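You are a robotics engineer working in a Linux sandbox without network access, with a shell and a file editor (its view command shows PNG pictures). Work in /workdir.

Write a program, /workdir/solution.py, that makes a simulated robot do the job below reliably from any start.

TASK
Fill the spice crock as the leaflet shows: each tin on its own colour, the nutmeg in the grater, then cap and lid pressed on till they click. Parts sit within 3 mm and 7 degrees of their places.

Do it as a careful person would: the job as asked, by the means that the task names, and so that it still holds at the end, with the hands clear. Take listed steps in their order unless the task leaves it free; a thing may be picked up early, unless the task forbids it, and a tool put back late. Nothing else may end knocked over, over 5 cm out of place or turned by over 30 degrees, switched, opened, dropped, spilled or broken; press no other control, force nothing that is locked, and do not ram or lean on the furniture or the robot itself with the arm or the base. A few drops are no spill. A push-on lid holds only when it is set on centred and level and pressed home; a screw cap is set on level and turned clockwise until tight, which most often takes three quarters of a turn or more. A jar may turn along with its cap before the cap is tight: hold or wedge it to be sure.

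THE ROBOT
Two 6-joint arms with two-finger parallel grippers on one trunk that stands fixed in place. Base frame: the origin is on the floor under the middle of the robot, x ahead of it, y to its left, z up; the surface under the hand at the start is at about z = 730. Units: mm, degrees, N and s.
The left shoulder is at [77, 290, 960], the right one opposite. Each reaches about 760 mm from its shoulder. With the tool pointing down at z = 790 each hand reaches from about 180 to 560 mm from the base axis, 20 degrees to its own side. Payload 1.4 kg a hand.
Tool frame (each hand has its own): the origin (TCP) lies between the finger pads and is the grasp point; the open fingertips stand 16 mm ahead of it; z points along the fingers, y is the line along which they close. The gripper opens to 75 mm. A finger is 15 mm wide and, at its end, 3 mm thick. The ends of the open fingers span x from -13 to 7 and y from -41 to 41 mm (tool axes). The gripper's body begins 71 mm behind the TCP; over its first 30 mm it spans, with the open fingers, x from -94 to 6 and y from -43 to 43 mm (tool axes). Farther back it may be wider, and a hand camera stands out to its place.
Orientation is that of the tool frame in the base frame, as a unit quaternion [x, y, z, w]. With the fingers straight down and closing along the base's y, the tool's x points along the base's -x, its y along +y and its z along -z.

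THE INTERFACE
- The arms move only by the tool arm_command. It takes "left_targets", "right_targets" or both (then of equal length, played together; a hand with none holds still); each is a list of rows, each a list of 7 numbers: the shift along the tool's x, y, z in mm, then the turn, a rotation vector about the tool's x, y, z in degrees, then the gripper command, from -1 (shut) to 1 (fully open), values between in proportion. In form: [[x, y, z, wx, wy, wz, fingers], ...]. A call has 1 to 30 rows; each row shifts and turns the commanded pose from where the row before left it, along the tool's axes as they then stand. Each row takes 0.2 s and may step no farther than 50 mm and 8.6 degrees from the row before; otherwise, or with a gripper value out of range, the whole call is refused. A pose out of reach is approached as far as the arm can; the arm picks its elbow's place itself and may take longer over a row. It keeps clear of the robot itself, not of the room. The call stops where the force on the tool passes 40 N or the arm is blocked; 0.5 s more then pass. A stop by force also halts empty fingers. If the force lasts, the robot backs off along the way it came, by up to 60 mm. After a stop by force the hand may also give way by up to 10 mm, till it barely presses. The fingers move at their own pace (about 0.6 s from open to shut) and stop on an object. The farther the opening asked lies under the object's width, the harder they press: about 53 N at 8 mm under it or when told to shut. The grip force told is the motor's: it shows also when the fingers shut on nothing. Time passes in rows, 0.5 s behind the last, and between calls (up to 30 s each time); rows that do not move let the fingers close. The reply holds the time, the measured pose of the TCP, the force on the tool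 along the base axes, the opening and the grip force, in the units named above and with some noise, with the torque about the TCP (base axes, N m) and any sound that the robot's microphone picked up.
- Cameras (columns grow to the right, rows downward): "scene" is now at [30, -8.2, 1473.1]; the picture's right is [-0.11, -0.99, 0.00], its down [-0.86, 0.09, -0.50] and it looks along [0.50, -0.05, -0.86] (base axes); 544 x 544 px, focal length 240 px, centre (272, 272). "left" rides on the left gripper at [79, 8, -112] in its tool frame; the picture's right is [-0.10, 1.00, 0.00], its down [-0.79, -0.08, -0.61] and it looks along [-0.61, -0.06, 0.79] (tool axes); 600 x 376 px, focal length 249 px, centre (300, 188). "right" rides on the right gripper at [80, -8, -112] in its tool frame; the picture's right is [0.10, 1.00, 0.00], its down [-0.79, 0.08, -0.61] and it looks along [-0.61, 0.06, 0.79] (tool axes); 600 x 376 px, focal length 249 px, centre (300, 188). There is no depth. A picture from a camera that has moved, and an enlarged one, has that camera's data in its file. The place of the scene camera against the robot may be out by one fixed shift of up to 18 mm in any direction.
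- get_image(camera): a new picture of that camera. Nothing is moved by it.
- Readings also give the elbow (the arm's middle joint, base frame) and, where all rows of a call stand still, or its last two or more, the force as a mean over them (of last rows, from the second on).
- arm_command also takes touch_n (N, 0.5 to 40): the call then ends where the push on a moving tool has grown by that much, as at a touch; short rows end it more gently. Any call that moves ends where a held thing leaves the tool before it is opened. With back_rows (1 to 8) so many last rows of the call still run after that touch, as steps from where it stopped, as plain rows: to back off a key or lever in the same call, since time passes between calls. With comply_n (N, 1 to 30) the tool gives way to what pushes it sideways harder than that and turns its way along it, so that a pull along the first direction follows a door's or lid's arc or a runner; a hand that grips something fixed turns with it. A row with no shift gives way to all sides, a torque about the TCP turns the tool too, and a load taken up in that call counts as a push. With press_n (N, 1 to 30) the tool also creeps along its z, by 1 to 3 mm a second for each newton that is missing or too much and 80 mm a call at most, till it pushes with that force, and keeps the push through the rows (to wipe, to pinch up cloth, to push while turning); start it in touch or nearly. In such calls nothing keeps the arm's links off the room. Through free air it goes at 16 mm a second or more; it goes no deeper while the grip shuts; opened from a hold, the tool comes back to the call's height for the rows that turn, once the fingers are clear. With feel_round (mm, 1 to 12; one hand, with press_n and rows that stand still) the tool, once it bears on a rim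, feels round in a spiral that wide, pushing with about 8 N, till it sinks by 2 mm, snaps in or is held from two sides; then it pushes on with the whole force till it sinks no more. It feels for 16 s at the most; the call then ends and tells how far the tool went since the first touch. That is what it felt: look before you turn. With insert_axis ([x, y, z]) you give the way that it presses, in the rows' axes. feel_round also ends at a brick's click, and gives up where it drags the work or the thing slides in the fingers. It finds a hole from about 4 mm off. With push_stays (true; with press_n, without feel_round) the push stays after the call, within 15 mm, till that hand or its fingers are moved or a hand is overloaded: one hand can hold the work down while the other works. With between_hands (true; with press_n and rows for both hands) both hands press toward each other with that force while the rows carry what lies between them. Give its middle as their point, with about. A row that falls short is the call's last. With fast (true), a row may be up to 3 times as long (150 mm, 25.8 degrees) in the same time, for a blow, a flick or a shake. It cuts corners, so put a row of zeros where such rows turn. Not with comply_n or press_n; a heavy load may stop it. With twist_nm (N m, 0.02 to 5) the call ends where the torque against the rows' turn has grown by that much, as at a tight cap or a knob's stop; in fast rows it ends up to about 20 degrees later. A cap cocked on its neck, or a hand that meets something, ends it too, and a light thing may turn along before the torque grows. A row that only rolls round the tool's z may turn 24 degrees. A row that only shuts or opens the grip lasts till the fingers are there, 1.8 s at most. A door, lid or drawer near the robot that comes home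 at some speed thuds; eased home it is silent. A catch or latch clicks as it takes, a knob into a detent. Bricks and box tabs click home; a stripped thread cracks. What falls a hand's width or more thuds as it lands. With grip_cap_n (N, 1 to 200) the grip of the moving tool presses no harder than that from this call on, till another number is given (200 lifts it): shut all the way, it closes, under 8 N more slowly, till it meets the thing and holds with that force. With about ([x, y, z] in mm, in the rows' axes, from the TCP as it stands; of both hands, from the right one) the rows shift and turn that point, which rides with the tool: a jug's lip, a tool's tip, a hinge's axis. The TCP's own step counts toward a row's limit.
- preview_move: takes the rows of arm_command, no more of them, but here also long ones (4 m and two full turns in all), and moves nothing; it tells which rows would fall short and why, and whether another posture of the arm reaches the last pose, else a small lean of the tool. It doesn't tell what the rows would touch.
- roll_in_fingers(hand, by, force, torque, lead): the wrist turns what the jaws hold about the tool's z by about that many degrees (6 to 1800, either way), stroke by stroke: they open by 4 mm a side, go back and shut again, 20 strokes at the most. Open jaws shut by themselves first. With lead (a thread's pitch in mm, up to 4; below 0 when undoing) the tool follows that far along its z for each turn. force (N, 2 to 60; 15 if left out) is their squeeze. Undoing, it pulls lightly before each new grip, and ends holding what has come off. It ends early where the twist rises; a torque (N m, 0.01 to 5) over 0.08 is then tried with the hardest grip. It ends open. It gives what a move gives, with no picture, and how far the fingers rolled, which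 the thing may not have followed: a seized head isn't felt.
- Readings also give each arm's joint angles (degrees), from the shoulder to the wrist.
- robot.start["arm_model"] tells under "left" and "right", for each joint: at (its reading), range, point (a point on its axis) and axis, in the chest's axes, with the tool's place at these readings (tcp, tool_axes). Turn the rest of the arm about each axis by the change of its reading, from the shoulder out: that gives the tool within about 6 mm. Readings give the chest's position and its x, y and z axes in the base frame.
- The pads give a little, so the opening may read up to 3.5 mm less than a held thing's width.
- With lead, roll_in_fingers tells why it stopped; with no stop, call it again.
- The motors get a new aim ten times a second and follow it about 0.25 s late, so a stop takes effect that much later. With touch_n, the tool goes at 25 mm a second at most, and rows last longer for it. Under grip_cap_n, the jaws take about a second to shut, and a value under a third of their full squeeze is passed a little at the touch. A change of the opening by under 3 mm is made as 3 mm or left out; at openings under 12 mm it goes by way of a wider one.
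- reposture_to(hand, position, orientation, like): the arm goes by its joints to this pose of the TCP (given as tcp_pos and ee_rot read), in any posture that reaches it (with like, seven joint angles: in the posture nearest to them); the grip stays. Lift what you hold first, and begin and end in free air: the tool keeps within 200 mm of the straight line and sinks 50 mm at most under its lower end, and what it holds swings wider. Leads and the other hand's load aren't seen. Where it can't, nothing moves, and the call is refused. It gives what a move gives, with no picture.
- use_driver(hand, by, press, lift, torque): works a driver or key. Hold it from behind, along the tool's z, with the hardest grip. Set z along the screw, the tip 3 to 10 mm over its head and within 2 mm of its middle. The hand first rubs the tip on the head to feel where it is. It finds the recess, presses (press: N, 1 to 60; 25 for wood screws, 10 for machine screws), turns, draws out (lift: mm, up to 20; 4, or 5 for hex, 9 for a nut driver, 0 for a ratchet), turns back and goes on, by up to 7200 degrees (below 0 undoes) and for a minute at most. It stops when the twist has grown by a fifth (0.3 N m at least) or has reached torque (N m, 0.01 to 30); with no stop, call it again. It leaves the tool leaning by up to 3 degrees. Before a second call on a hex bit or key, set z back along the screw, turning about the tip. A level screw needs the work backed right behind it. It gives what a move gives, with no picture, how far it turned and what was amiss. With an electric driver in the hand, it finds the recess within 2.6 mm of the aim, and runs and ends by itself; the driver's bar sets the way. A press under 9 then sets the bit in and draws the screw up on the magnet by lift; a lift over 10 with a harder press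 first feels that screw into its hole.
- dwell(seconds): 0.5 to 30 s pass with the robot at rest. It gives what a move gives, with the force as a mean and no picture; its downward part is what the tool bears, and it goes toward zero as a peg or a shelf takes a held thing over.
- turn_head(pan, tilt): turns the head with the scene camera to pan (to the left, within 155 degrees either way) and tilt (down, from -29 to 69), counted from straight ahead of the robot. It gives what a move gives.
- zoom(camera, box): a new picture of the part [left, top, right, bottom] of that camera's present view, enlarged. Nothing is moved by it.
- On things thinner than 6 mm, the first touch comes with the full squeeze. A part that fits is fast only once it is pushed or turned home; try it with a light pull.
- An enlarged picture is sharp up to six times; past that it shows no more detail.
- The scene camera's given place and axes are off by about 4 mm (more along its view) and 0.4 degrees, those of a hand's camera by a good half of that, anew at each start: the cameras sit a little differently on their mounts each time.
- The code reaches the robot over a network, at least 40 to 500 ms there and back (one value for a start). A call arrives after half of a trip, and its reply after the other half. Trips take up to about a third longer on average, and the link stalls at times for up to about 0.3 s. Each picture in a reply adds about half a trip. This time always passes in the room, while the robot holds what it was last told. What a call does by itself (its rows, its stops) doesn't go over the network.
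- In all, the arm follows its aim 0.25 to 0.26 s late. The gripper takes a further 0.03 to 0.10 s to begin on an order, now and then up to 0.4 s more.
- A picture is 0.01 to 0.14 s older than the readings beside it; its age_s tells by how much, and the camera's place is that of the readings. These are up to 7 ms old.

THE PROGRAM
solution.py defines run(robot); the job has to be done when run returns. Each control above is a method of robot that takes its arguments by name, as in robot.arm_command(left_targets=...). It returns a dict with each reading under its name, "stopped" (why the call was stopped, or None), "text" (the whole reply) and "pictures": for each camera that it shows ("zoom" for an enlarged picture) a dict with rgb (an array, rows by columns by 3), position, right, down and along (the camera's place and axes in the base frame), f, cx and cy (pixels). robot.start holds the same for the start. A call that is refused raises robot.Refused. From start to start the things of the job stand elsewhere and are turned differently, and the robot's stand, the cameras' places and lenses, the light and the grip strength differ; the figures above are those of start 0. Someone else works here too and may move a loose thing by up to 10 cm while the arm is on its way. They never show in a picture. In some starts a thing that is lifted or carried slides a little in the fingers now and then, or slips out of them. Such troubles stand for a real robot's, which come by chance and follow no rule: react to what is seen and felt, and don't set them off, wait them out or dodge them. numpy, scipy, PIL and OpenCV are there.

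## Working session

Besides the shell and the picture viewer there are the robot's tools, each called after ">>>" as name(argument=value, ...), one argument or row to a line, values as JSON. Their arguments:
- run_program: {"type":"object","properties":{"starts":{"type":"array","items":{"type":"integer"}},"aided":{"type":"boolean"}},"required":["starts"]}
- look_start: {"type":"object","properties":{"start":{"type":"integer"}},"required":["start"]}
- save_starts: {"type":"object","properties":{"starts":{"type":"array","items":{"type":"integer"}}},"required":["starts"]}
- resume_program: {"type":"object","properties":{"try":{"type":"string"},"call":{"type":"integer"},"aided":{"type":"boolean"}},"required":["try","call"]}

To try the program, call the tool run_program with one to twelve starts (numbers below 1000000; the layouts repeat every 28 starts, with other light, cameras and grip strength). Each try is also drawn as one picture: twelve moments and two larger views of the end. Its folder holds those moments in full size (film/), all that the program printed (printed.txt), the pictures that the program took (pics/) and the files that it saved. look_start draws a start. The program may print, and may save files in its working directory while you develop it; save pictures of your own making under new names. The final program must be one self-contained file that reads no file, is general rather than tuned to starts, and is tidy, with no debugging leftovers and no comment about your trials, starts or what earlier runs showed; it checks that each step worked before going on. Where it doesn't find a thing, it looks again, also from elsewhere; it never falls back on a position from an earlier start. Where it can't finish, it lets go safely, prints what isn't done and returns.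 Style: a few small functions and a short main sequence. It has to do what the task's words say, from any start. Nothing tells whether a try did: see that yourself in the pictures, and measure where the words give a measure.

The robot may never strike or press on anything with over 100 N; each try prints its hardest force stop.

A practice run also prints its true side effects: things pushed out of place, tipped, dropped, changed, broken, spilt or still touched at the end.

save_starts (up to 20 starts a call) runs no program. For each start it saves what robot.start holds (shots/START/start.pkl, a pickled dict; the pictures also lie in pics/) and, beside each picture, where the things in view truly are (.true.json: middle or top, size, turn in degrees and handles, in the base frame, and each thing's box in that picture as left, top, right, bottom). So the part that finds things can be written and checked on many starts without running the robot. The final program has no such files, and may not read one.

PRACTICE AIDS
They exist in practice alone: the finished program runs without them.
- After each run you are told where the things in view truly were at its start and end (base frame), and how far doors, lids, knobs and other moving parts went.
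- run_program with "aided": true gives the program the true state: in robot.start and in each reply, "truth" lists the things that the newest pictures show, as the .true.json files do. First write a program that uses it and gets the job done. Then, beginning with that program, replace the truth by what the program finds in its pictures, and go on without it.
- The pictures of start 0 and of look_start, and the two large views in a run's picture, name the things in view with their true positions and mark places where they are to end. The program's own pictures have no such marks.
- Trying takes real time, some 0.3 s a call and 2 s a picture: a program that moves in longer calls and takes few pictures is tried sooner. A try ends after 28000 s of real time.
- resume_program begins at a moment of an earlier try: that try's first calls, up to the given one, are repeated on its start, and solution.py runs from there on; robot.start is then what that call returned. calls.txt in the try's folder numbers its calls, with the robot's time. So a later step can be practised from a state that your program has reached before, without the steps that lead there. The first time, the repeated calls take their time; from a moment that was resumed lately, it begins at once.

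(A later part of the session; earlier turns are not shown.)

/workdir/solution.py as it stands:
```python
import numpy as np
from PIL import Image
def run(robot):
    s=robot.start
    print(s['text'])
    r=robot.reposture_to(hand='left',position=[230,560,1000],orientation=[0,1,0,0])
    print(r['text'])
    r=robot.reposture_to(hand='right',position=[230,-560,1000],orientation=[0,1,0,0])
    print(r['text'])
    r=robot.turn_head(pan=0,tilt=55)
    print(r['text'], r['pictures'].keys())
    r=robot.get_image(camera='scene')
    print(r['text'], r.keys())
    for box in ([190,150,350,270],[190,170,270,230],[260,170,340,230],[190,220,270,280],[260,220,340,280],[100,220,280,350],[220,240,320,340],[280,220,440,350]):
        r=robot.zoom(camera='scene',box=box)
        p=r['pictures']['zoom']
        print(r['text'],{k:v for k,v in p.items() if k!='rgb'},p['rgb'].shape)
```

```bash
cd /workdir; ls -R runs/004_start0; cat runs/004_start0/printed.txt | head -90; cat runs/004_start0/calls.txt
```

```text
runs/004_start0:
calls.txt
film
film.png
pics
printed.txt
solution.py

runs/004_start0/film:
00_0s.png
01_0s.png
02_0s.png
03_5s.png
04_5s.png
05_5s.png
06_5s.png
07_5s.png
08_5s.png
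09_6s.png
10_6s.png
11_6s.png

runs/004_start0/pics:
000_left.json
000_left.png
000_right.json
000_right.png
000_scene.json
000_scene.png
004_scene.json
004_scene.png
005_zoom.json
005_zoom.png
006_zoom.json
006_zoom.png
007_zoom.json
007_zoom.png
008_zoom.json
008_zoom.png
009_zoom.json
009_zoom.png
010_zoom.json
010_zoom.png
011_zoom.json
011_zoom.png
012_zoom.json
012_zoom.png
time: 0.0
left_tcp_pos: [305.0, 136.8, 964.0]
left_ee_rot: [0.004, 1.0, -0.006, 0.002]
left_force: [-0.2, 0.1, 0.0]
left_wrist_torque: [-0.03, 0.02, -0.03]
left_width: 74.9
left_grip_force: 0.0
left_joint angles: [29.2, 12.7, 0.0, 94.1, 72.7, 89.4, 28.7]
left_elbow: [128.0, 261.8, 1218.1]
right_tcp_pos: [303.3, -140.7, 964.1]
right_ee_rot: [-0.005, 1.0, 0.004, 0.003]
right_force: [-0.2, -0.4, 0.7]
right_wrist_torque: [-0.01, 0.02, -0.01]
right_width: 74.9
right_grip_force: 0.1
right_joint angles: [28.9, 12.0, 0.0, 94.9, 72.6, 89.7, 28.3]
right_elbow: [125.1, -264.0, 1217.9]
chest position: [-0.1, -0.0, 959.9]
chest axes: [[1.0, 0.0, 0.0], [0.0, 1.0, 0.0], [0.0, 0.0, 1.0]]
head pan, tilt: [-6.2, 59.8]
time: 1.7
left_tcp_pos: [230.5, 560.5, 999.8]
left_ee_rot: [-0.016, 1.0, 0.005, 0.002]
left_force: [-2.2, -2.5, -2.5]
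left_wrist_torque: [0.0, -0.04, 0.03]
left_width: 74.9
left_grip_force: 0.1
left_joint angles: [-50.6, 14.4, 0.0, 83.8, 81.4, 90.2, -48.8]
left_elbow: [114.0, 366.1, 1216.1]
right_tcp_pos: [303.3, -140.4, 964.1]
right_ee_rot: [-0.005, 1.0, 0.005, 0.003]
right_force: [-1.9, 0.3, 0.3]
right_wrist_torque: [0.02, 0.0, 0.02]
right_width: 74.9
right_grip_force: 0.0
right_joint angles: [28.9, 12.0, 0.0, 94.9, 72.6, 89.6, 28.3]
right_elbow: [125.1, -264.0, 1217.9]
chest position: [-0.1, -0.0, 959.9]
chest axes: [[1.0, 0.0001, 0.0], [-0.0001, 1.0, 0.0], [0.0, 0.0, 1.0]]
head pan, tilt: [-6.2, 59.8]
time: 3.4
left_tcp_pos: [230.0, 561.0, 999.9]
left_ee_rot: [-0.004, 1.0, 0.003, 0.0]
left_force: [0.8, 1.0, 0.1]
left_wrist_torque: [0.03, 0.02, 0.05]
left_width: 74.9
left_grip_force: 0.1
left_joint angles: [-50.6, 14.4, 0.0, 83.8, 81.5, 90.2, -50.1]
left_elbow: [114.0, 366.1, 1216.1]
right_tcp_pos: [230.7, -560.8, 1000.1]
right_ee_rot: [0.014, 1.0, -0.005, 0.002]
right_force: [-0.6, 1.6, 0.3]
right_wrist_torque: [-0.05, -0.01, -0.08]
right_width: 74.9
right_grip_force: 0.0
right_joint angles: [-50.5, 14.3, 0.0, 83.8, 81.3, 90.3, -48.9]
right_elbow: [114.0, -365.9, 1216.1]
chest position: [-0.1, -0.0, 959.9]
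chest axes: [[1.0, -0.0002, 0.0], [0.0002, 1.0, 0.0], [0.0, 0.0, 1.0]]
head pan, tilt: [-6.2, 59.8]
time: 4.6
left_tcp_pos: [230.0, 561.3, 999.7]
left_ee_rot: [-0.004, 1.0, 0.003, 0.0]
left_force: [0.2, 0.9, 0.7]
left_wrist_torque: [0.02, 0.0, 0.04]
left_width: 74.9
left_grip_force: 0.0
left_joint angles: [-50.6, 14.4, 0.0, 83.8, 81.5, 90.2, -50.1]
left_elbow: [114.0, 366.1, 1216.1]
right_tcp_pos: [229.6, -561.0, 1000.3]
right_ee_rot: [0.004, 1.0, -0.002, 0.001]
right_force: [-1.8, 3.7, -2.1]
right_wrist_torque: [-0.09, 0.0, -0.03]
right_width: 74.9
right_grip_force: 0.0
right_joint angles: [-50.7, 14.3, 0.0, 83.8, 81.6, 90.1, -50.3]
right_elbow: [114.0, -365.9, 1216.1]
chest position: [-0.1, -0.0, 959.9]
chest axes: [[1.0, 0.0, 0.0], [0.0, 1.0, 0.0], [0.0, 0.0, 1.0]]
head pan, tilt: [0.1, 55.0] dict_keys([])
taken dict_keys(['stopped', 'text', 'taken', 'truth', 'pictures'])
3.40 times; it has an f, cx and cy of its own {'position': array([3.7000e+01, 1.0000e-01, 1.4798e+03]), 'right': array([ 0.0015, -1.    ,  0.    ]), 'down': array([-0.8195, -0.0012, -0.5731]), 'along': array([ 0.5731,  0.0009, -0.8195]), 'f': 816.9, 'cx': 278.8, 'cy': 482.8, 'age_s': 0.111} (544, 544, 3)
6.80 times; it has an f, cx and cy of its own {'position': array([3.7000e+01, 1.0000e-01, 1.4798e+03]), 'right': array([ 0.0015, -1.    ,  0.    ]), 'down': array([-0.8195, -0.0012, -0.5731]), 'along': array([ 0.5731,  0.0009, -0.8195]), 'f': 1633.9, 'cx': 557.6, 'cy': 761.6, 'age_s': 0.104} (544, 544, 3)
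6.80 times; it has an f, cx and cy of its own {'position': array([3.7000e+01, 1.0000e-01, 1.4798e+03]), 'right': array([ 0.0015, -1.    ,  0.    ]), 'down': array([-0.8195, -0.0012, -0.5731]), 'along': array([ 0.5731,  0.0009, -0.8195]), 'f': 1633.9, 'cx': 81.6, 'cy': 761.6, 'age_s': 0.107} (544, 544, 3)
6.80 times; it has an f, cx and cy of its own {'position': array([3.7000e+01, 1.0000e-01, 1.4798e+03]), 'right': array([ 0.0015, -1.    ,  0.    ]), 'down': array([-0.8195, -0.0012, -0.5731]), 'along': array([ 0.5731,  0.0009, -0.8195]), 'f': 1633.9, 'cx': 557.6, 'cy': 421.6, 'age_s': 0.086} (544, 544, 3)
6.80 times; it has an f, cx and cy of its own {'position': array([3.7000e+01, 1.0000e-01, 1.4798e+03]), 'right': array([ 0.0015, -1.    ,  0.    ]), 'down': array([-0.8195, -0.0012, -0.5731]), 'along': array([ 0.5731,  0.0009, -0.8195]), 'f': 1633.9, 'cx': 81.6, 'cy': 421.6, 'age_s': 0.102} (544, 544, 3)
3.02 times; it has an f, cx and cy of its own {'position': array([3.7000e+01, 1.0000e-01, 1.4798e+03]), 'right': array([ 0.0015, -1.    ,  0.    ]), 'down': array([-0.8195, -0.0012, -0.5731]), 'along': array([ 0.5731,  0.0009, -0.8195]), 'f': 726.2, 'cx': 519.8, 'cy': 232.7, 'age_s': 0.109} (544, 544, 3)
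5.44 times; it has an f, cx and cy of its own {'position': array([3.7000e+01, 1.0000e-01, 1.4798e+03]), 'right': array([ 0.0015, -1.    ,  0.    ]), 'down': array([-0.8195, -0.0012, -0.5731]), 'along': array([ 0.5731,  0.0009, -0.8195]), 'f': 1307.1, 'cx': 282.9, 'cy': 174.1, 'age_s': 0.092} (544, 544, 3)
3.40 times; it has an f, cx and cy of its own {'position': array([3.7000e+01, 1.0000e-01, 1.4798e+03]), 'right': array([ 0.0015, -1.    ,  0.    ]), 'down': array([-0.8195, -0.0012, -0.5731]), 'along': array([ 0.5731,  0.0009, -0.8195]), 'f': 816.9, 'cx': -27.2, 'cy': 227.8, 'age_s': 0.098} (544, 544, 3)
1 1.7 s reposture_to
2 3.4 s reposture_to
3 4.6 s turn_head
4 4.7 s get_image
5 4.8 s zoom
6 5.0 s zoom
7 5.1 s zoom
8 5.3 s zoom
9 5.5 s zoom
10 5.6 s zoom
11 5.8 s zoom
12 5.9 s zoom
```

View /workdir/runs/004_start0/film.png

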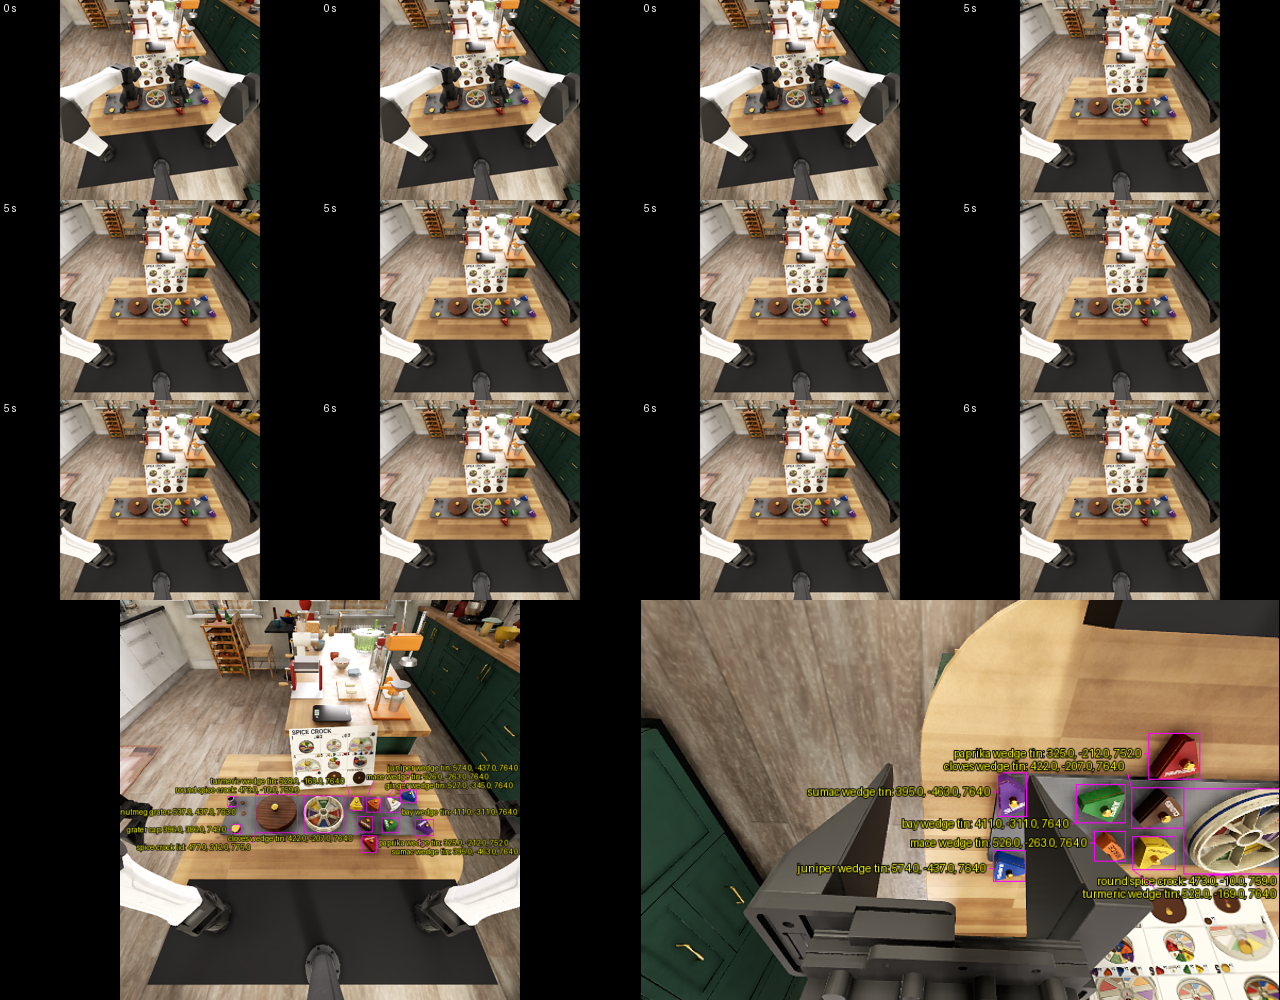

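View /workdir/runs/004_start0/pics/005_zoom.png

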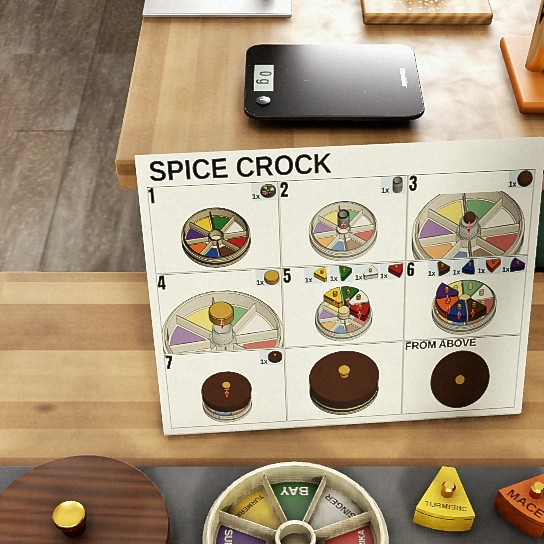

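View /workdir/runs/004_start0/pics/011_zoom.png

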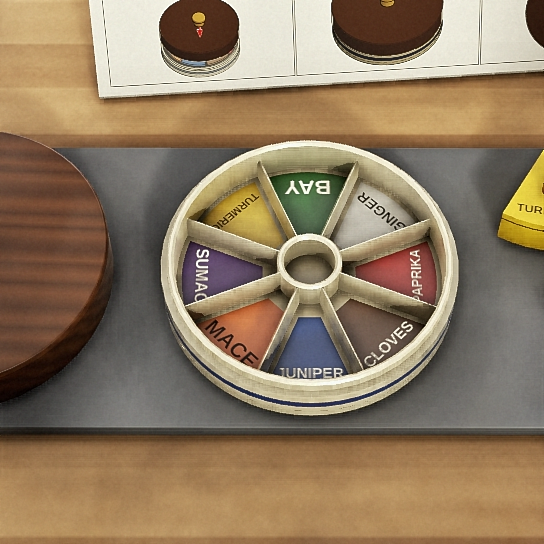

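View /workdir/runs/004_start0/pics/012_zoom.png

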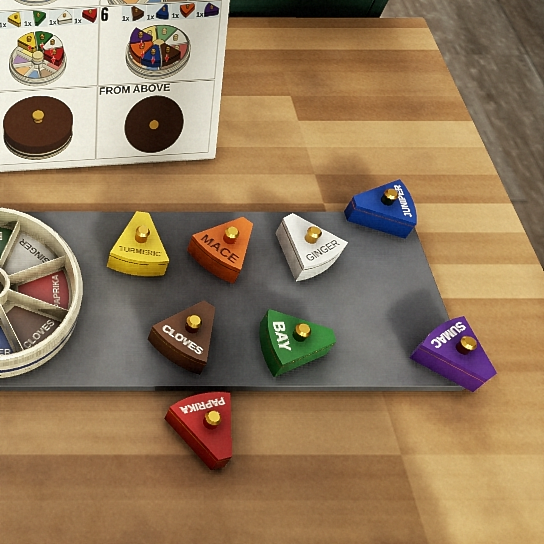

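View /workdir/runs/004_start0/pics/010_zoom.png

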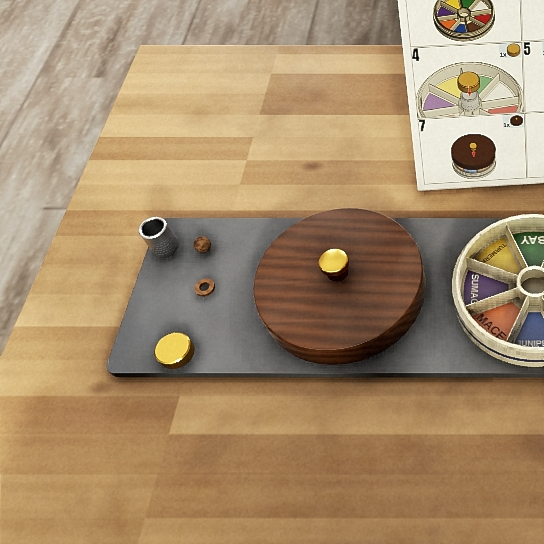

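```bash
cd /workdir; python3 -c "
from PIL import Image
ims=[Image.open(f'runs/004_start0/pics/00{i}_zoom.png') for i in (6,7,8,9)]
print([i.size for i in ims])
W=Image.new('RGB',(1088,1088))
for k,i in enumerate(ims): W.paste(i,((k%2)*544,(k//2)*544))
W.save('pics/leaf.png')
"
```

```text
[(544, 544), (544, 544), (544, 544), (544, 544)]
```

View /workdir/pics/leaf.png

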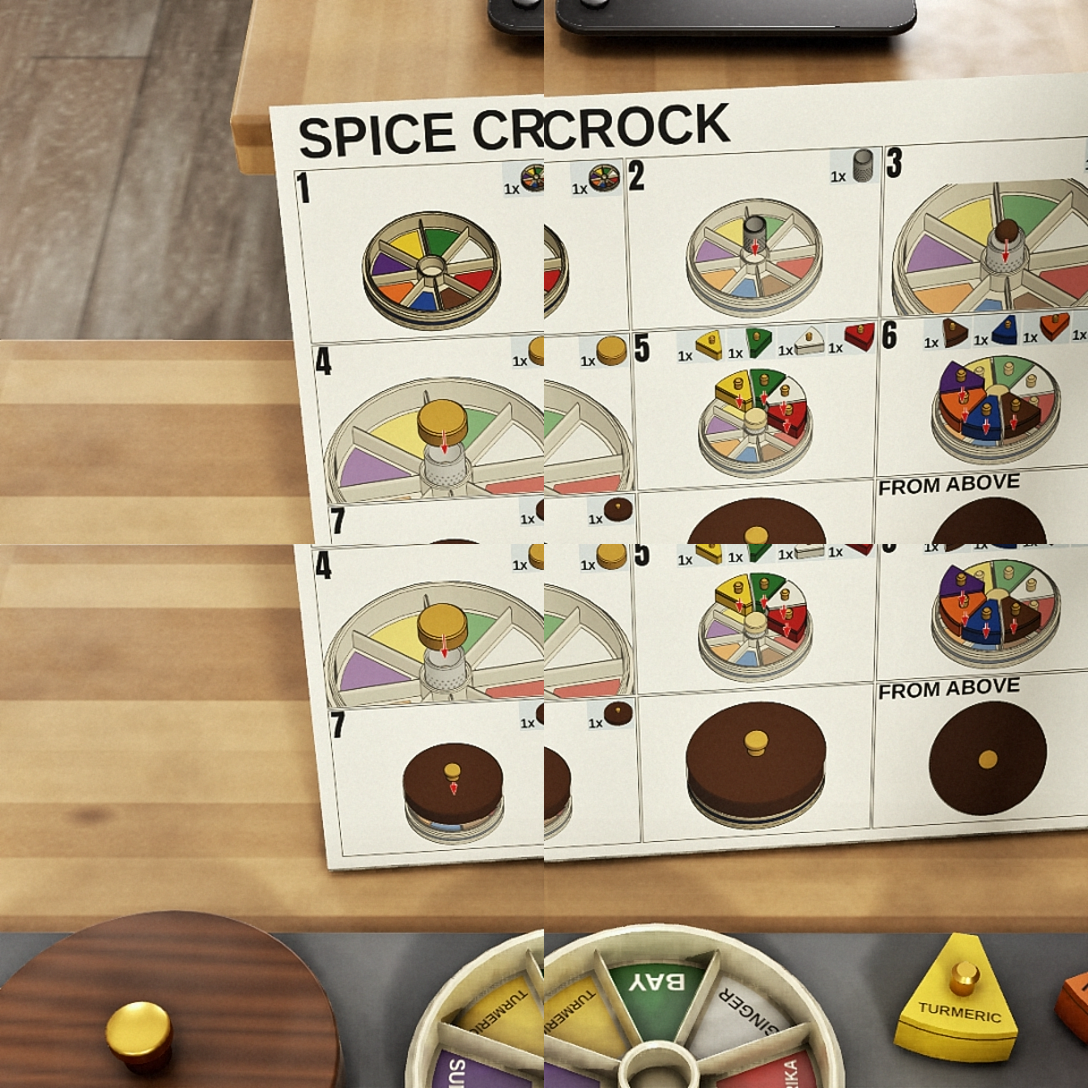

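```bash
cd /workdir; cat > kin0.py <<'E'
import pickle,numpy as np
from scipy.spatial.transform import Rotation as Ro
np.set_printoptions(precision=2,suppress=True,linewidth=150)
for s in (0,1,5):
  st=pickle.load(open(f'shots/{s}/start.pkl','rb'))
  for h in ('left','right'):
    m=st['arm_model'][h]
    idx=[0,1,3,4,5,6]
    q0=np.array(m['at'])[idx];P=np.array(m['point'])[idx];A=np.array(m['axis'])[idx]
    def fk(q):
        R=np.eye(3);t=np.zeros(3);pts=[];ax=[]
        for i in range(6):
            pts.append(R@P[i]+t);ax.append(R@A[i])
            r=Ro.from_rotvec(A[i]*np.radians(q[i]-q0[i])).as_matrix()
            t=t+R@(P[i]-r@P[i]);R=R@r
        return R@np.array(m['tcp'])+t,R@np.array(m['tool_axes']).T,pts,ax
    p,R,pts,ax=fk([0,0,90,90,90,0])
    print(s,h,p,R.round(3).tolist());print(np.array(pts).tolist() if 0 else np.hstack([pts,ax]))
E
python3 kin0.py
```

```text
0 left [280.99 299.94  83.67] [[-1.0, 0.0, 0.0], [-0.0, 1.0, 0.0], [-0.0, 0.0, -1.0]]
[[ 60.   300.   -40.9    0.     0.    -1.  ]
 [ 79.97 299.95  -0.     0.     1.     0.  ]
 [ 79.95 299.92 264.02   0.     1.     0.  ]
 [324.92 299.96 324.06   0.     1.    -0.  ]
 [364.47 300.   250.01   1.    -0.     0.  ]
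 [324.97 299.95 214.75  -0.    -0.     1.  ]]
0 right [ 281.03 -299.97   83.71] [[-1.0, 0.0, -0.0], [-0.0, 1.0, -0.0], [0.0, -0.0, -1.0]]
[[  60.   -300.    -40.9     0.      0.      1.  ]
 [  80.01 -299.96    0.     -0.      1.      0.  ]
 [  79.94 -299.99  264.03   -0.      1.     -0.  ]
 [ 324.94 -299.97  323.99   -0.      1.     -0.  ]
 [ 364.47 -299.99  250.03   -1.      0.     -0.  ]
 [ 324.99 -299.96  214.69   -0.     -0.     -1.  ]]
1 left [281.   300.01  83.74] [[-1.0, 0.0, -0.0], [0.0, 1.0, -0.0], [-0.0, 0.0, -1.0]]
[[ 60.   300.   -40.9    0.     0.    -1.  ]
 [ 80.   299.99   0.     0.     1.     0.  ]
 [ 79.96 299.98 263.97   0.     1.    -0.  ]
 [324.95 299.96 323.99   0.     1.    -0.  ]
 [364.53 300.04 249.97   1.    -0.    -0.  ]
 [324.99 300.02 214.68   0.     0.     1.  ]]
1 right [ 280.95 -299.94   83.66] [[-1.0, -0.0, -0.0], [-0.0, 1.0, 0.0], [0.0, -0.0, -1.0]]
[[  60.   -300.    -40.9     0.      0.      1.  ]
 [  79.97 -299.95   -0.     -0.      1.      0.  ]
 [  79.96 -299.96  263.98   -0.      1.      0.  ]
 [ 324.99 -300.    323.96   -0.      1.     -0.  ]
 [ 364.49 -300.    249.99   -1.     -0.      0.  ]
 [ 325.05 -299.96  214.66   -0.      0.     -1.  ]]
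5 left [281.02 300.01  83.7 ] [[-1.0, 0.0, -0.0], [0.0, 1.0, -0.0], [0.0, -0.0, -1.0]]
[[ 60.   300.   -40.9    0.     0.    -1.  ]
 [ 80.   299.95  -0.     0.     1.     0.  ]
 [ 80.03 300.01 263.98   0.     1.    -0.  ]
 [325.01 299.93 324.04   0.     1.    -0.  ]
 [364.5  300.03 250.01   1.    -0.    -0.  ]
 [325.01 300.03 214.74   0.     0.     1.  ]]
5 right [ 280.96 -300.07   83.72] [[-1.0, -0.0, 0.0], [-0.0, 1.0, -0.0], [-0.0, -0.0, -1.0]]
[[  60.   -300.    -40.9     0.      0.      1.  ]
 [  80.04 -299.98    0.     -0.      1.      0.  ]
 [  80.   -300.    263.96   -0.      1.     -0.  ]
 [ 325.   -299.93  323.97   -0.      1.      0.  ]
 [ 364.5  -300.03  250.07   -1.     -0.     -0.  ]
 [ 324.95 -300.01  214.77    0.     -0.     -1.  ]]
```

```bash
cd /workdir; mkdir -p dev; cat > dev/kin.py <<'E'
import numpy as np
from scipy.spatial.transform import Rotation as Ro
def rot(axis,deg): return Ro.from_rotvec(np.asarray(axis,float)*np.radians(deg)).as_matrix()
DOWN=np.diag([-1.,1,-1])
def aim(yaw,tilt=0,side=0): return rot([0,0,1],yaw)@rot([0,1,0],-tilt)@rot([1,0,0],side)@DOWN
def ik(hand,p,R):
    s=1 if hand=='left' else -1
    w=np.asarray(p,float)-44*R[:,0]-166.3*R[:,2]-[60,300*s,960]
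    az=np.arctan2(w[1],w[0])
    L=rot([0,0,1],-np.degrees(az))@R
    z=L[:,2]
    pitch=np.arctan2(z[0],-z[2])
    side=np.arcsin(z[1])
    r=np.hypot(w[0],w[1])-20-74*np.sin(pitch); h=w[2]+74*np.cos(pitch)
    d=np.hypot(r,h)
    M=(rot([0,1,0],-np.degrees(pitch))@rot([1,0,0],np.degrees(side))@DOWN).T@L
    roll=np.degrees(np.arctan2(M[1,0],M[0,0]))
    a,b=264.,252.24
    dd=min(d,a+b-1e-6)
    el=np.degrees(np.arccos((dd*dd-a*a-b*b)/(2*a*b)))
    up=np.degrees(np.arctan2(h,r)+np.arccos((dd*dd+a*a-b*b)/(2*a*dd)))
    q2=90-up; q3=el+13.76
    q4=180-q2-q3-np.degrees(pitch)
    return np.array([-s*np.degrees(az),q2,q3,q4,90-s*np.degrees(side),-s*roll]),d
if __name__=='__main__':
    import pickle
    np.set_printoptions(precision=1,suppress=True,linewidth=160)
    for k in (0,1,4):
        st=pickle.load(open(f'shots/{k}/start.pkl','rb'))
        for h in ('left','right'):
            print(ik(h,st[h+'_tcp_pos'],Ro.from_quat(st[h+'_ee_rot']).as_matrix()),st[h+'_joint angles'])
    for rad in (400,450,480,500,520,550,580,610,640):
        row=[]
        for yaw in (0,20,40,60,75,90,105):
            best=None
            for t in sorted(range(-50,51),key=abs):
                q,d=ik('right',[60+rad,-300,790],aim(yaw,t))
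                if d<506 and abs(q[3])<85 and abs(q[5])<114: best=t;break
            row.append(best)
        print(rad,row)
E
python3 dev/kin.py
```

```text
(array([29.3, 12.7, 94.1, 72.7, 90.5, 28.8]), np.float64(394.6553870924429)) [29.2, 12.7, 0.0, 94.1, 72.7, 89.4, 28.7]
(array([29. , 11.9, 94.9, 72.6, 90.2, 28.4]), np.float64(392.19506670066727)) [28.9, 12.0, 0.0, 94.9, 72.6, 89.7, 28.3]
(array([30.7, 15. , 91.1, 73.4, 90.3, 30.1]), np.float64(402.99432283338297)) [30.7, 15.0, 0.0, 91.2, 73.4, 89.6, 30.1]
(array([-33.9,   5. , 103.3,  71.6,  89.7, -33.5]), np.float64(366.6708947687304)) [-33.9, 5.0, 0.0, 103.3, 71.6, 90.4, -33.5]
(array([-38.1,   4.1, 104.5,  71.3,  89.5, -37.6]), np.float64(362.7731626630758)) [-38.1, 4.1, 0.0, 104.4, 71.4, 90.5, -37.6]
(array([-28.3,   4.8,  94.4,  81.1,  89.5, -27.7]), np.float64(393.59616194704813)) [-28.2, 4.9, 0.0, 94.4, 81.2, 90.5, -27.6]
400 [0, 0, 0, 0, 0, 0, 0]
450 [0, 0, 0, 0, 0, 0, 0]
480 [1, 1, 0, 0, 0, 0, 0]
500 [6, 6, 5, 2, 0, 0, 0]
520 [11, 11, 11, 11, 10, 4, 0]
550 [18, 18, 20, 25, None, None, None]
580 [25, 26, 29, 41, None, None, None]
610 [32, 33, 39, None, None, None, None]
640 [39, 41, 49, None, None, None, None]
```

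```bash
cd /workdir; cat > dev/base0.py <<'E'
import numpy as np, pickle, time, os
from scipy.spatial.transform import Rotation as Ro
np.set_printoptions(precision=1,suppress=True,linewidth=160)
def rot(axis,deg): return Ro.from_rotvec(np.asarray(axis,float)*np.radians(deg)).as_matrix()
DOWN=np.diag([-1.,1,-1])
def aim(yaw,tilt=0,side=0): return rot([0,0,1],yaw)@rot([0,1,0],-tilt)@rot([1,0,0],side)@DOWN
class Arm:
    def __init__(s,robot,hand):
        s.robot,s.hand=robot,hand; s.read(robot.start); s.grip=1; s.cp,s.cR=s.p,s.R
    def read(s,r):
        s.r=r; s.p=np.array(r[s.hand+'_tcp_pos']); s.R=Ro.from_quat(r[s.hand+'_ee_rot']).as_matrix()
    def go(s,p,R,grip=None,step=25,hold=0,frm='cmd',**kw):
        if grip is not None: s.grip=grip
        p=np.array(p,float)
        p0,R0=(s.cp,s.cR) if frm=='cmd' else (s.p,s.R)
        w=Ro.from_matrix(R0.T@R).as_rotvec(degrees=True)
        n=int(max(1,np.ceil(np.linalg.norm(p-p0)/step),np.ceil(np.linalg.norm(w)/7)))
        rows=[];Rk=R0
        for k in range(n):
            rows.append([*(Rk.T@(p-p0)/n),*(w/n),s.grip]); Rk=Rk@Ro.from_rotvec(w/n,degrees=True).as_matrix()
        rows+=[[0,0,0,0,0,0,s.grip]]*hold
        t=time.time()
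        r=s.robot.arm_command(**{s.hand+'_targets':[[float(x) for x in q] for q in rows]},**kw)
        s.read(r); s.cp,s.cR=p,R
        print(s.hand,'go',p,'err',s.p-p,Ro.from_matrix(s.R@R.T).as_rotvec(degrees=True),r['stopped'],r[s.hand+'_force'],r[s.hand+'_width'],list(r['pictures']),'t',r['time'],'real %.1f'%(time.time()-t))
        return r
    def jump(s,p,R):
        r=s.robot.reposture_to(hand=s.hand,position=[float(x) for x in p],orientation=[float(x) for x in Ro.from_matrix(R).as_quat()])
        s.read(r); s.cp,s.cR=np.array(p,float),R
        print(s.hand,'jump',p,'err',s.p-p,Ro.from_matrix(s.R@R.T).as_rotvec(degrees=True),r['stopped'])
E
cat dev/base0.py > solution.py; cat >> solution.py <<'E'
def run(robot):
    print(os.getcwd(), os.path.exists('/workdir/dev'))
    L,R=Arm(robot,'left'),Arm(robot,'right')
    L.go([230,500,1000],aim(0))
    r=R.go([400,-100,900],aim(30,0))
    print(r['text'])
    R.go(R.cp,R.cR)
    R.go(R.cp,R.cR)
    R.go(R.cp,R.cR,hold=5)
    t=time.time();robot.get_image(camera='right');print(time.time()-t)
    t=time.time();robot.zoom(camera='right',box=[150,50,450,238]);print(time.time()-t)
    R.go([440,-40,850],aim(35,10))
    robot.zoom(camera='right',box=[150,20,450,250])
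    R.go([470,-20,830],aim(35,20))
    robot.zoom(camera='right',box=[150,20,450,250])
    R.go([470,-20,900],aim(35,20))
    R.go([420,-207,860],aim(0,0))
    robot.zoom(camera='right',box=[150,20,450,250])
    R.go([420,-207,820],aim(0,0))
    robot.zoom(camera='right',box=[200,80,400,280])
    R.go([420,-207,820],aim(0,0),grip=-0.5,hold=3)
    R.go([420,-207,900],aim(0,0),grip=1)
    R.go([480,-311,870],aim(0,-20))
    robot.zoom(camera='right',box=[150,20,450,250])
    R.go([300,-212,820],aim(15,30))
    robot.zoom(camera='right',box=[200,150,400,350])
E
```

```text
(no output)
```

>>> run_program(
  starts=[0],
  aided=true,
)

```text
start 0: the program ran to its end; ended at 24 s after 22 calls; force stops 0; side effects: none; picture: runs/005_start0/film.png
truly, at the start (base frame, mm): round spice crock middle [473.0, -10.0, 759.0], turned -90.0 degrees; paprika wedge tin middle [325.0, -212.0, 752.0], turned 14.0 degrees; ginger wedge tin middle [527.0, -345.0, 764.0], turned -150.0 degrees; bay wedge tin middle [411.0, -311.0, 764.0], turned 91.0 degrees; turmeric wedge tin middle [528.0, -169.0, 764.0], turned 170.0 degrees; sumac wedge tin middle [395.0, -463.0, 764.0], turned 32.0 degrees; mace wedge tin middle [526.0, -263.0, 764.0], turned 135.0 degrees; juniper wedge tin middle [574.0, -437.0, 764.0], turned -90.0 degrees; cloves wedge tin middle [422.0, -207.0, 764.0], turned 140.0 degrees; nutmeg grater middle [537.0, 437.0, 763.0], turned 24.0 degrees; whole nutmeg middle [534.0, 389.0, 752.0], turned -67.0 degrees; grater cap middle [396.0, 386.0, 749.0], turned -45.0 degrees; spice crock lid middle [477.0, 212.0, 775.0], turned -90.0 degrees; grey work board middle [477.0, -10.0, 738.0], turned -90.0 degrees
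truly, at the end (base frame, mm): round spice crock middle [473.0, -10.0, 759.0], turned -90.0 degrees; paprika wedge tin middle [325.0, -212.0, 752.0], turned 14.0 degrees; ginger wedge tin middle [527.0, -345.0, 764.0], turned -150.0 degrees; bay wedge tin middle [411.0, -311.0, 764.0], turned 91.0 degrees; turmeric wedge tin middle [528.0, -169.0, 764.0], turned 170.0 degrees; sumac wedge tin middle [395.0, -463.0, 764.0], turned 32.0 degrees; mace wedge tin middle [526.0, -263.0, 764.0], turned 135.0 degrees; juniper wedge tin middle [574.0, -437.0, 764.0], turned -90.0 degrees; cloves wedge tin middle [422.0, -207.0, 764.0], turned 140.0 degrees; nutmeg grater middle [537.0, 437.0, 763.0], turned 24.0 degrees; whole nutmeg middle [534.0, 389.0, 752.0], turned -67.0 degrees; grater cap middle [396.0, 386.0, 749.0], turned -45.0 degrees; spice crock lid middle [477.0, 212.0, 775.0], turned -90.0 degrees; grey work board middle [477.0, -10.0, 738.0], turned -90.0 degrees
/workdir/runs/005_start0 True
left go [ 230.  500. 1000.] err [-0.1  0.1  0.1] [ 0.6 -0.1  1.1] None [-2.5, -2.7, -2.8] 74.9 [] t 3.6 real 4.4
right go [ 400. -100.  900.] err [0.7 2.5 2.7] [ 0.7 -0.4 -1.4] None [-4.6, -2.3, -1.9] 74.9 [] t 5.2 real 1.9
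time: 5.2
left_tcp_pos: [229.4, 500.3, 1000.4]
left_ee_rot: [-0.004, 1.0, 0.003, 0.0]
left_force: [-2.0, -2.1, -2.5]
left_wrist_torque: [0.02, 0.0, 0.05]
left_width: 74.9
left_grip_force: 0.1
left_joint angles: [-43.1, 4.4, 0.0, 95.4, 79.9, 90.3, -42.5]
left_elbow: [90.1, 328.0, 1223.0]
right_tcp_pos: [400.7, -97.5, 902.7]
right_ee_rot: [-0.247, 0.969, 0.005, 0.005]
right_force: [-4.6, -2.3, -1.9]
right_wrist_torque: [0.02, -0.02, -0.02]
right_width: 74.9
right_grip_force: 0.1
right_joint angles: [30.4, 38.9, 0.0, 69.8, 70.5, 89.7, 1.8]
right_elbow: [220.1, -206.0, 1164.8]
right joints allow a turn about the tool's z of: [120.0, -120.0]
chest position: [-0.1, -0.0, 959.9]
chest axes: [[1.0, 0.0, 0.0], [0.0, 1.0, 0.0], [0.0, 0.0, 1.0]]
head pan, tilt: [-6.2, 59.8]
right go [ 400. -100.  900.] err [0.6 1.9 2.2] [ 0.5 -0.1 -0.5] None [-6.4, -3.4, -1.0] 74.9 [] t 6.0 real 1.9
right go [ 400. -100.  900.] err [0.6 1.9 2.2] [ 0.5 -0.1 -0.5] None [-5.0, -3.5, -0.7] 74.9 [] t 6.8 real 0.9
right go [ 400. -100.  900.] err [0.7 2.  2.2] [ 0.6 -0.2 -0.5] None [-4.5, -2.9, -1.0] 74.9 [] t 8.6 real 1.8
1.6170039176940918
1.148235559463501
right go [440. -40. 850.] err [-4.1 -1.1  1.7] [-0.3  1.  -0.7] None [-6.3, -3.2, 0.0] 74.9 [] t 10.3 real 1.7
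right go [470. -20. 830.] err [-6.1 -3.9 -1.7] [-1.1  1.7 -0.5] None [2.9, 3.2, 0.8] 74.9 [] t 11.5 real 1.2
right go [470. -20. 900.] err [ 4.9  2.3 -3.3] [ 0.6 -0.8 -0.3] None [0.3, 0.3, -1.6] 74.9 [] t 12.8 real 1.4
right go [ 420. -207.  860.] err [ 2.8  1.3 -2.6] [ 0.1 -0.1  1. ] None [3.8, 1.2, -0.1] 74.9 [] t 15.0 real 2.5
right go [ 420. -207.  820.] err [-3.7 -0.2  2.5] [-0.1  0.9  0.7] None [-0.7, -0.7, 1.3] 74.9 [] t 16.3 real 1.2
right go [ 420. -207.  820.] err [-1.3  0.5  1.2] [0.  0.3 0.7] None [-5.1, -2.5, 1.1] 19.1 [] t 18.3 real 1.8
right go [ 420. -207.  900.] err [ 4.   0.6 -4.7] [ 0.2 -0.5  0.6] None [0.8, -0.1, -2.7] 74.9 [] t 19.7 real 1.7
right go [ 480. -311.  870.] err [-21.   42.   11.7] [-0.2 -9.2 -0.4] None [-9.9, -0.7, -1.1] 74.9 [] t 21.1 real 1.5
right go [ 300. -212.  820.] err [-1.5 28.9 -7.3] [-0.8 -1.6 -0.6] None [2.0, 2.1, -0.5] 74.9 [] t 23.6 real 2.7
```

```bash
cd /workdir; ls runs/005_start0/pics; cat > dev/mont.py <<'E'
import sys
from PIL import Image,ImageDraw
def mont(files,out,cols=2,scale=1.0):
    ims=[Image.open(f).convert('RGB') if isinstance(f,str) else Image.fromarray(f) for f in files]
    ims=[i.resize((int(i.width*scale),int(i.height*scale)),Image.LANCZOS) for i in ims]
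    w=max(i.width for i in ims);h=max(i.height for i in ims)
    W=Image.new('RGB',(w*cols,h*((len(ims)+cols-1)//cols)))
    for k,i in enumerate(ims):
        W.paste(i,((k%cols)*w,(k//cols)*h))
        if isinstance(files[k],str): ImageDraw.Draw(W).text(((k%cols)*w+3,(k//cols)*h+3),files[k].replace('runs/','').replace('pics/',''),fill=(255,0,255))
    W.save(out)
if __name__=='__main__':
    mont(sys.argv[4:],sys.argv[1],int(sys.argv[2]),float(sys.argv[3]))
E
python3 dev/mont.py pics/m.png 2 1 runs/005_start0/pics/0{06,07,09,11}*.png
```

```text
000_left.json
000_left.png
000_right.json
000_right.png
000_scene.json
000_scene.png
007_right.json
007_right.png
008_zoom.json
008_zoom.png
011_zoom.json
011_zoom.png
013_zoom.json
013_zoom.png
016_zoom.json
016_zoom.png
019_zoom.json
019_zoom.png
023_zoom.json
023_zoom.png
026_zoom.json
026_zoom.pngTraceback (most recent call last):
  File "/workdir/dev/mont.py", line 13, in <module>
    mont(sys.argv[4:],sys.argv[1],int(sys.argv[2]),float(sys.argv[3]))
    ~~~~^^^^^^^^^^^^^^^^^^^^^^^^^^^^^^^^^^^^^^^^^^^^^^^^^^^^^^^^^^^^^^
  File "/workdir/dev/mont.py", line 4, in mont
    ims=[Image.open(f).convert('RGB') if isinstance(f,str) else Image.fromarray(f) for f in files]
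         ~~~~~~~~~~^^^
    fp = builtins.open(filename, "rb")
FileNotFoundError: [Errno 2] No such file or directory: 'runs/005_start0/pics/006*.png'
```

View /workdir/pics/m.png

```text
The path /workdir/pics/m.png does not exist. Please provide a valid path.
```

```bash
cd /workdir; python3 dev/mont.py pics/m.png 2 1 runs/005_start0/pics/0{07,08,11,13,16,19,23,26}*.png; cat runs/005_start0/pics/0{07,08}*.json
```

```text
{"position": [334.5, -144.0, 1013.3], "right": [-0.5764, 0.8171, 0.0069], "down": [0.6438, 0.4489, 0.6197], "along": [0.5033, 0.3616, -0.7848], "f": 249.1, "cx": 300.0, "cy": 188.0, "age_s": 0.083}{"position": [334.5, -144.0, 1013.3], "right": [-0.5764, 0.8171, 0.0069], "down": [0.6438, 0.4489, 0.6197], "along": [0.5033, 0.3617, -0.7848], "f": 498.2, "cx": 300.0, "cy": 276.0, "age_s": 0.089}
```

View /workdir/pics/m.png

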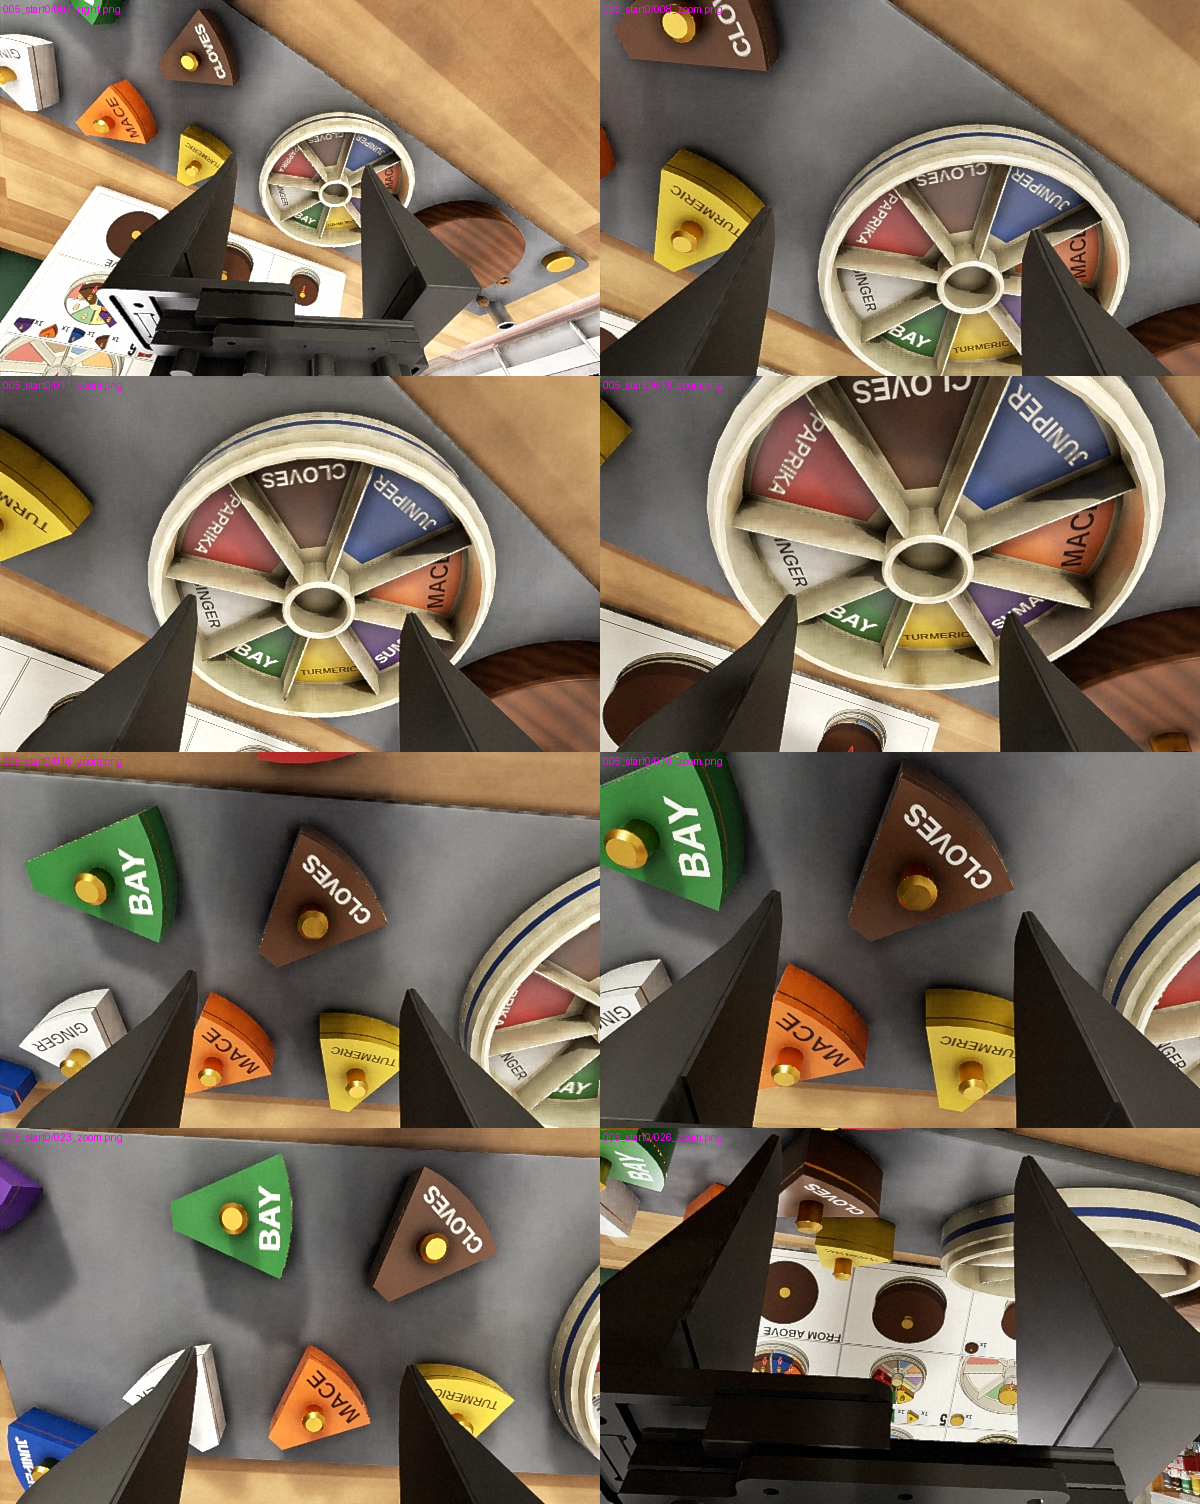

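```bash
cd /workdir; cat > dev/collect1.py <<'E'
import sys; sys.path.insert(0,'/workdir/dev')
from base0 import *
from kin import ik
def project(c,P):
    d=np.asarray(P,float)-c['position']
    return np.array([d@c['right'],d@c['down']])/(d@c['along'])*c['f']+[c['cx'],c['cy']]
def run(robot):
    t0=time.time()
    out=[];truth={t['name']:t for t in robot.start['truth']}
    L,R=Arm(robot,'left'),Arm(robot,'right')
    def keep(tag,r,arm=None):
        p=list(r['pictures'].values())[0]
        for t in r['truth']: truth[t['name']]=t
        out.append(dict(tag=tag,pic=p,hand=arm and arm.hand,read=arm and {k:v for k,v in arm.r.items() if k not in('pictures','truth')},cmd=arm and (arm.cp,arm.cR)))
        return p
    L.jump([150,560,1000],aim(30));R.jump([150,-560,1000],aim(-30))
    robot.turn_head(pan=0,tilt=58)
    c=keep('scene',robot.get_image(camera='scene'))
    for tag,P,h in (('sl',[470,370,750],85),('sr',[470,-330,750],85),('sc',truth['round spice crock']['centre'],45)):
        u=project(c,P); keep(tag,robot.zoom(camera='scene',box=[int(u[0]-h),int(u[1]-h),int(u[0]+h),int(u[1]+h)]))
    def view(A,name,up):
        if name not in truth: return
        s=1 if A.hand=='left' else -1
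        P=np.array(truth[name]['centre'],float)+[0,0,up]
        az=np.degrees(np.arctan2(P[1]-300*s,P[0]-60))
        for t in range(0,50,3):
            q,d=ik(A.hand,P,aim(az,t))
            if d<500:break
        Rr=aim(az,t)
        P=P-Rr[:,2]*25
        A.jump(P+[0,0,0],Rr)
        keep(name,robot.zoom(camera=A.hand,box=[130,30,470,243]),A)
    odd=[n for n,t in truth.items() if 'tin' in n and t['tilt']>5]
    names=[n for n in truth if 'tin' in n and n not in odd]
    np.random.seed(int(abs(robot.start['left_tcp_pos'][1])*10));np.random.shuffle(names)
    for n in (odd+names)[:3]: view(R,n,75)
    view(R,'round spice crock',85)
    R.jump([250,-450,950],aim(0))
    view(L,'round spice crock',100)
    for n in ('spice crock lid','nutmeg grater','grater cap','whole nutmeg'): view(L,n,95 if 'lid' in n else 75)
    pickle.dump(dict(shots=out,truth=truth),open('data.pkl','wb'))
    print('real',t0,time.time())
E
echo "import sys; sys.path.insert(0,'/workdir/dev')
from collect1 import run" > solution.py
```

```text
(no output)
```

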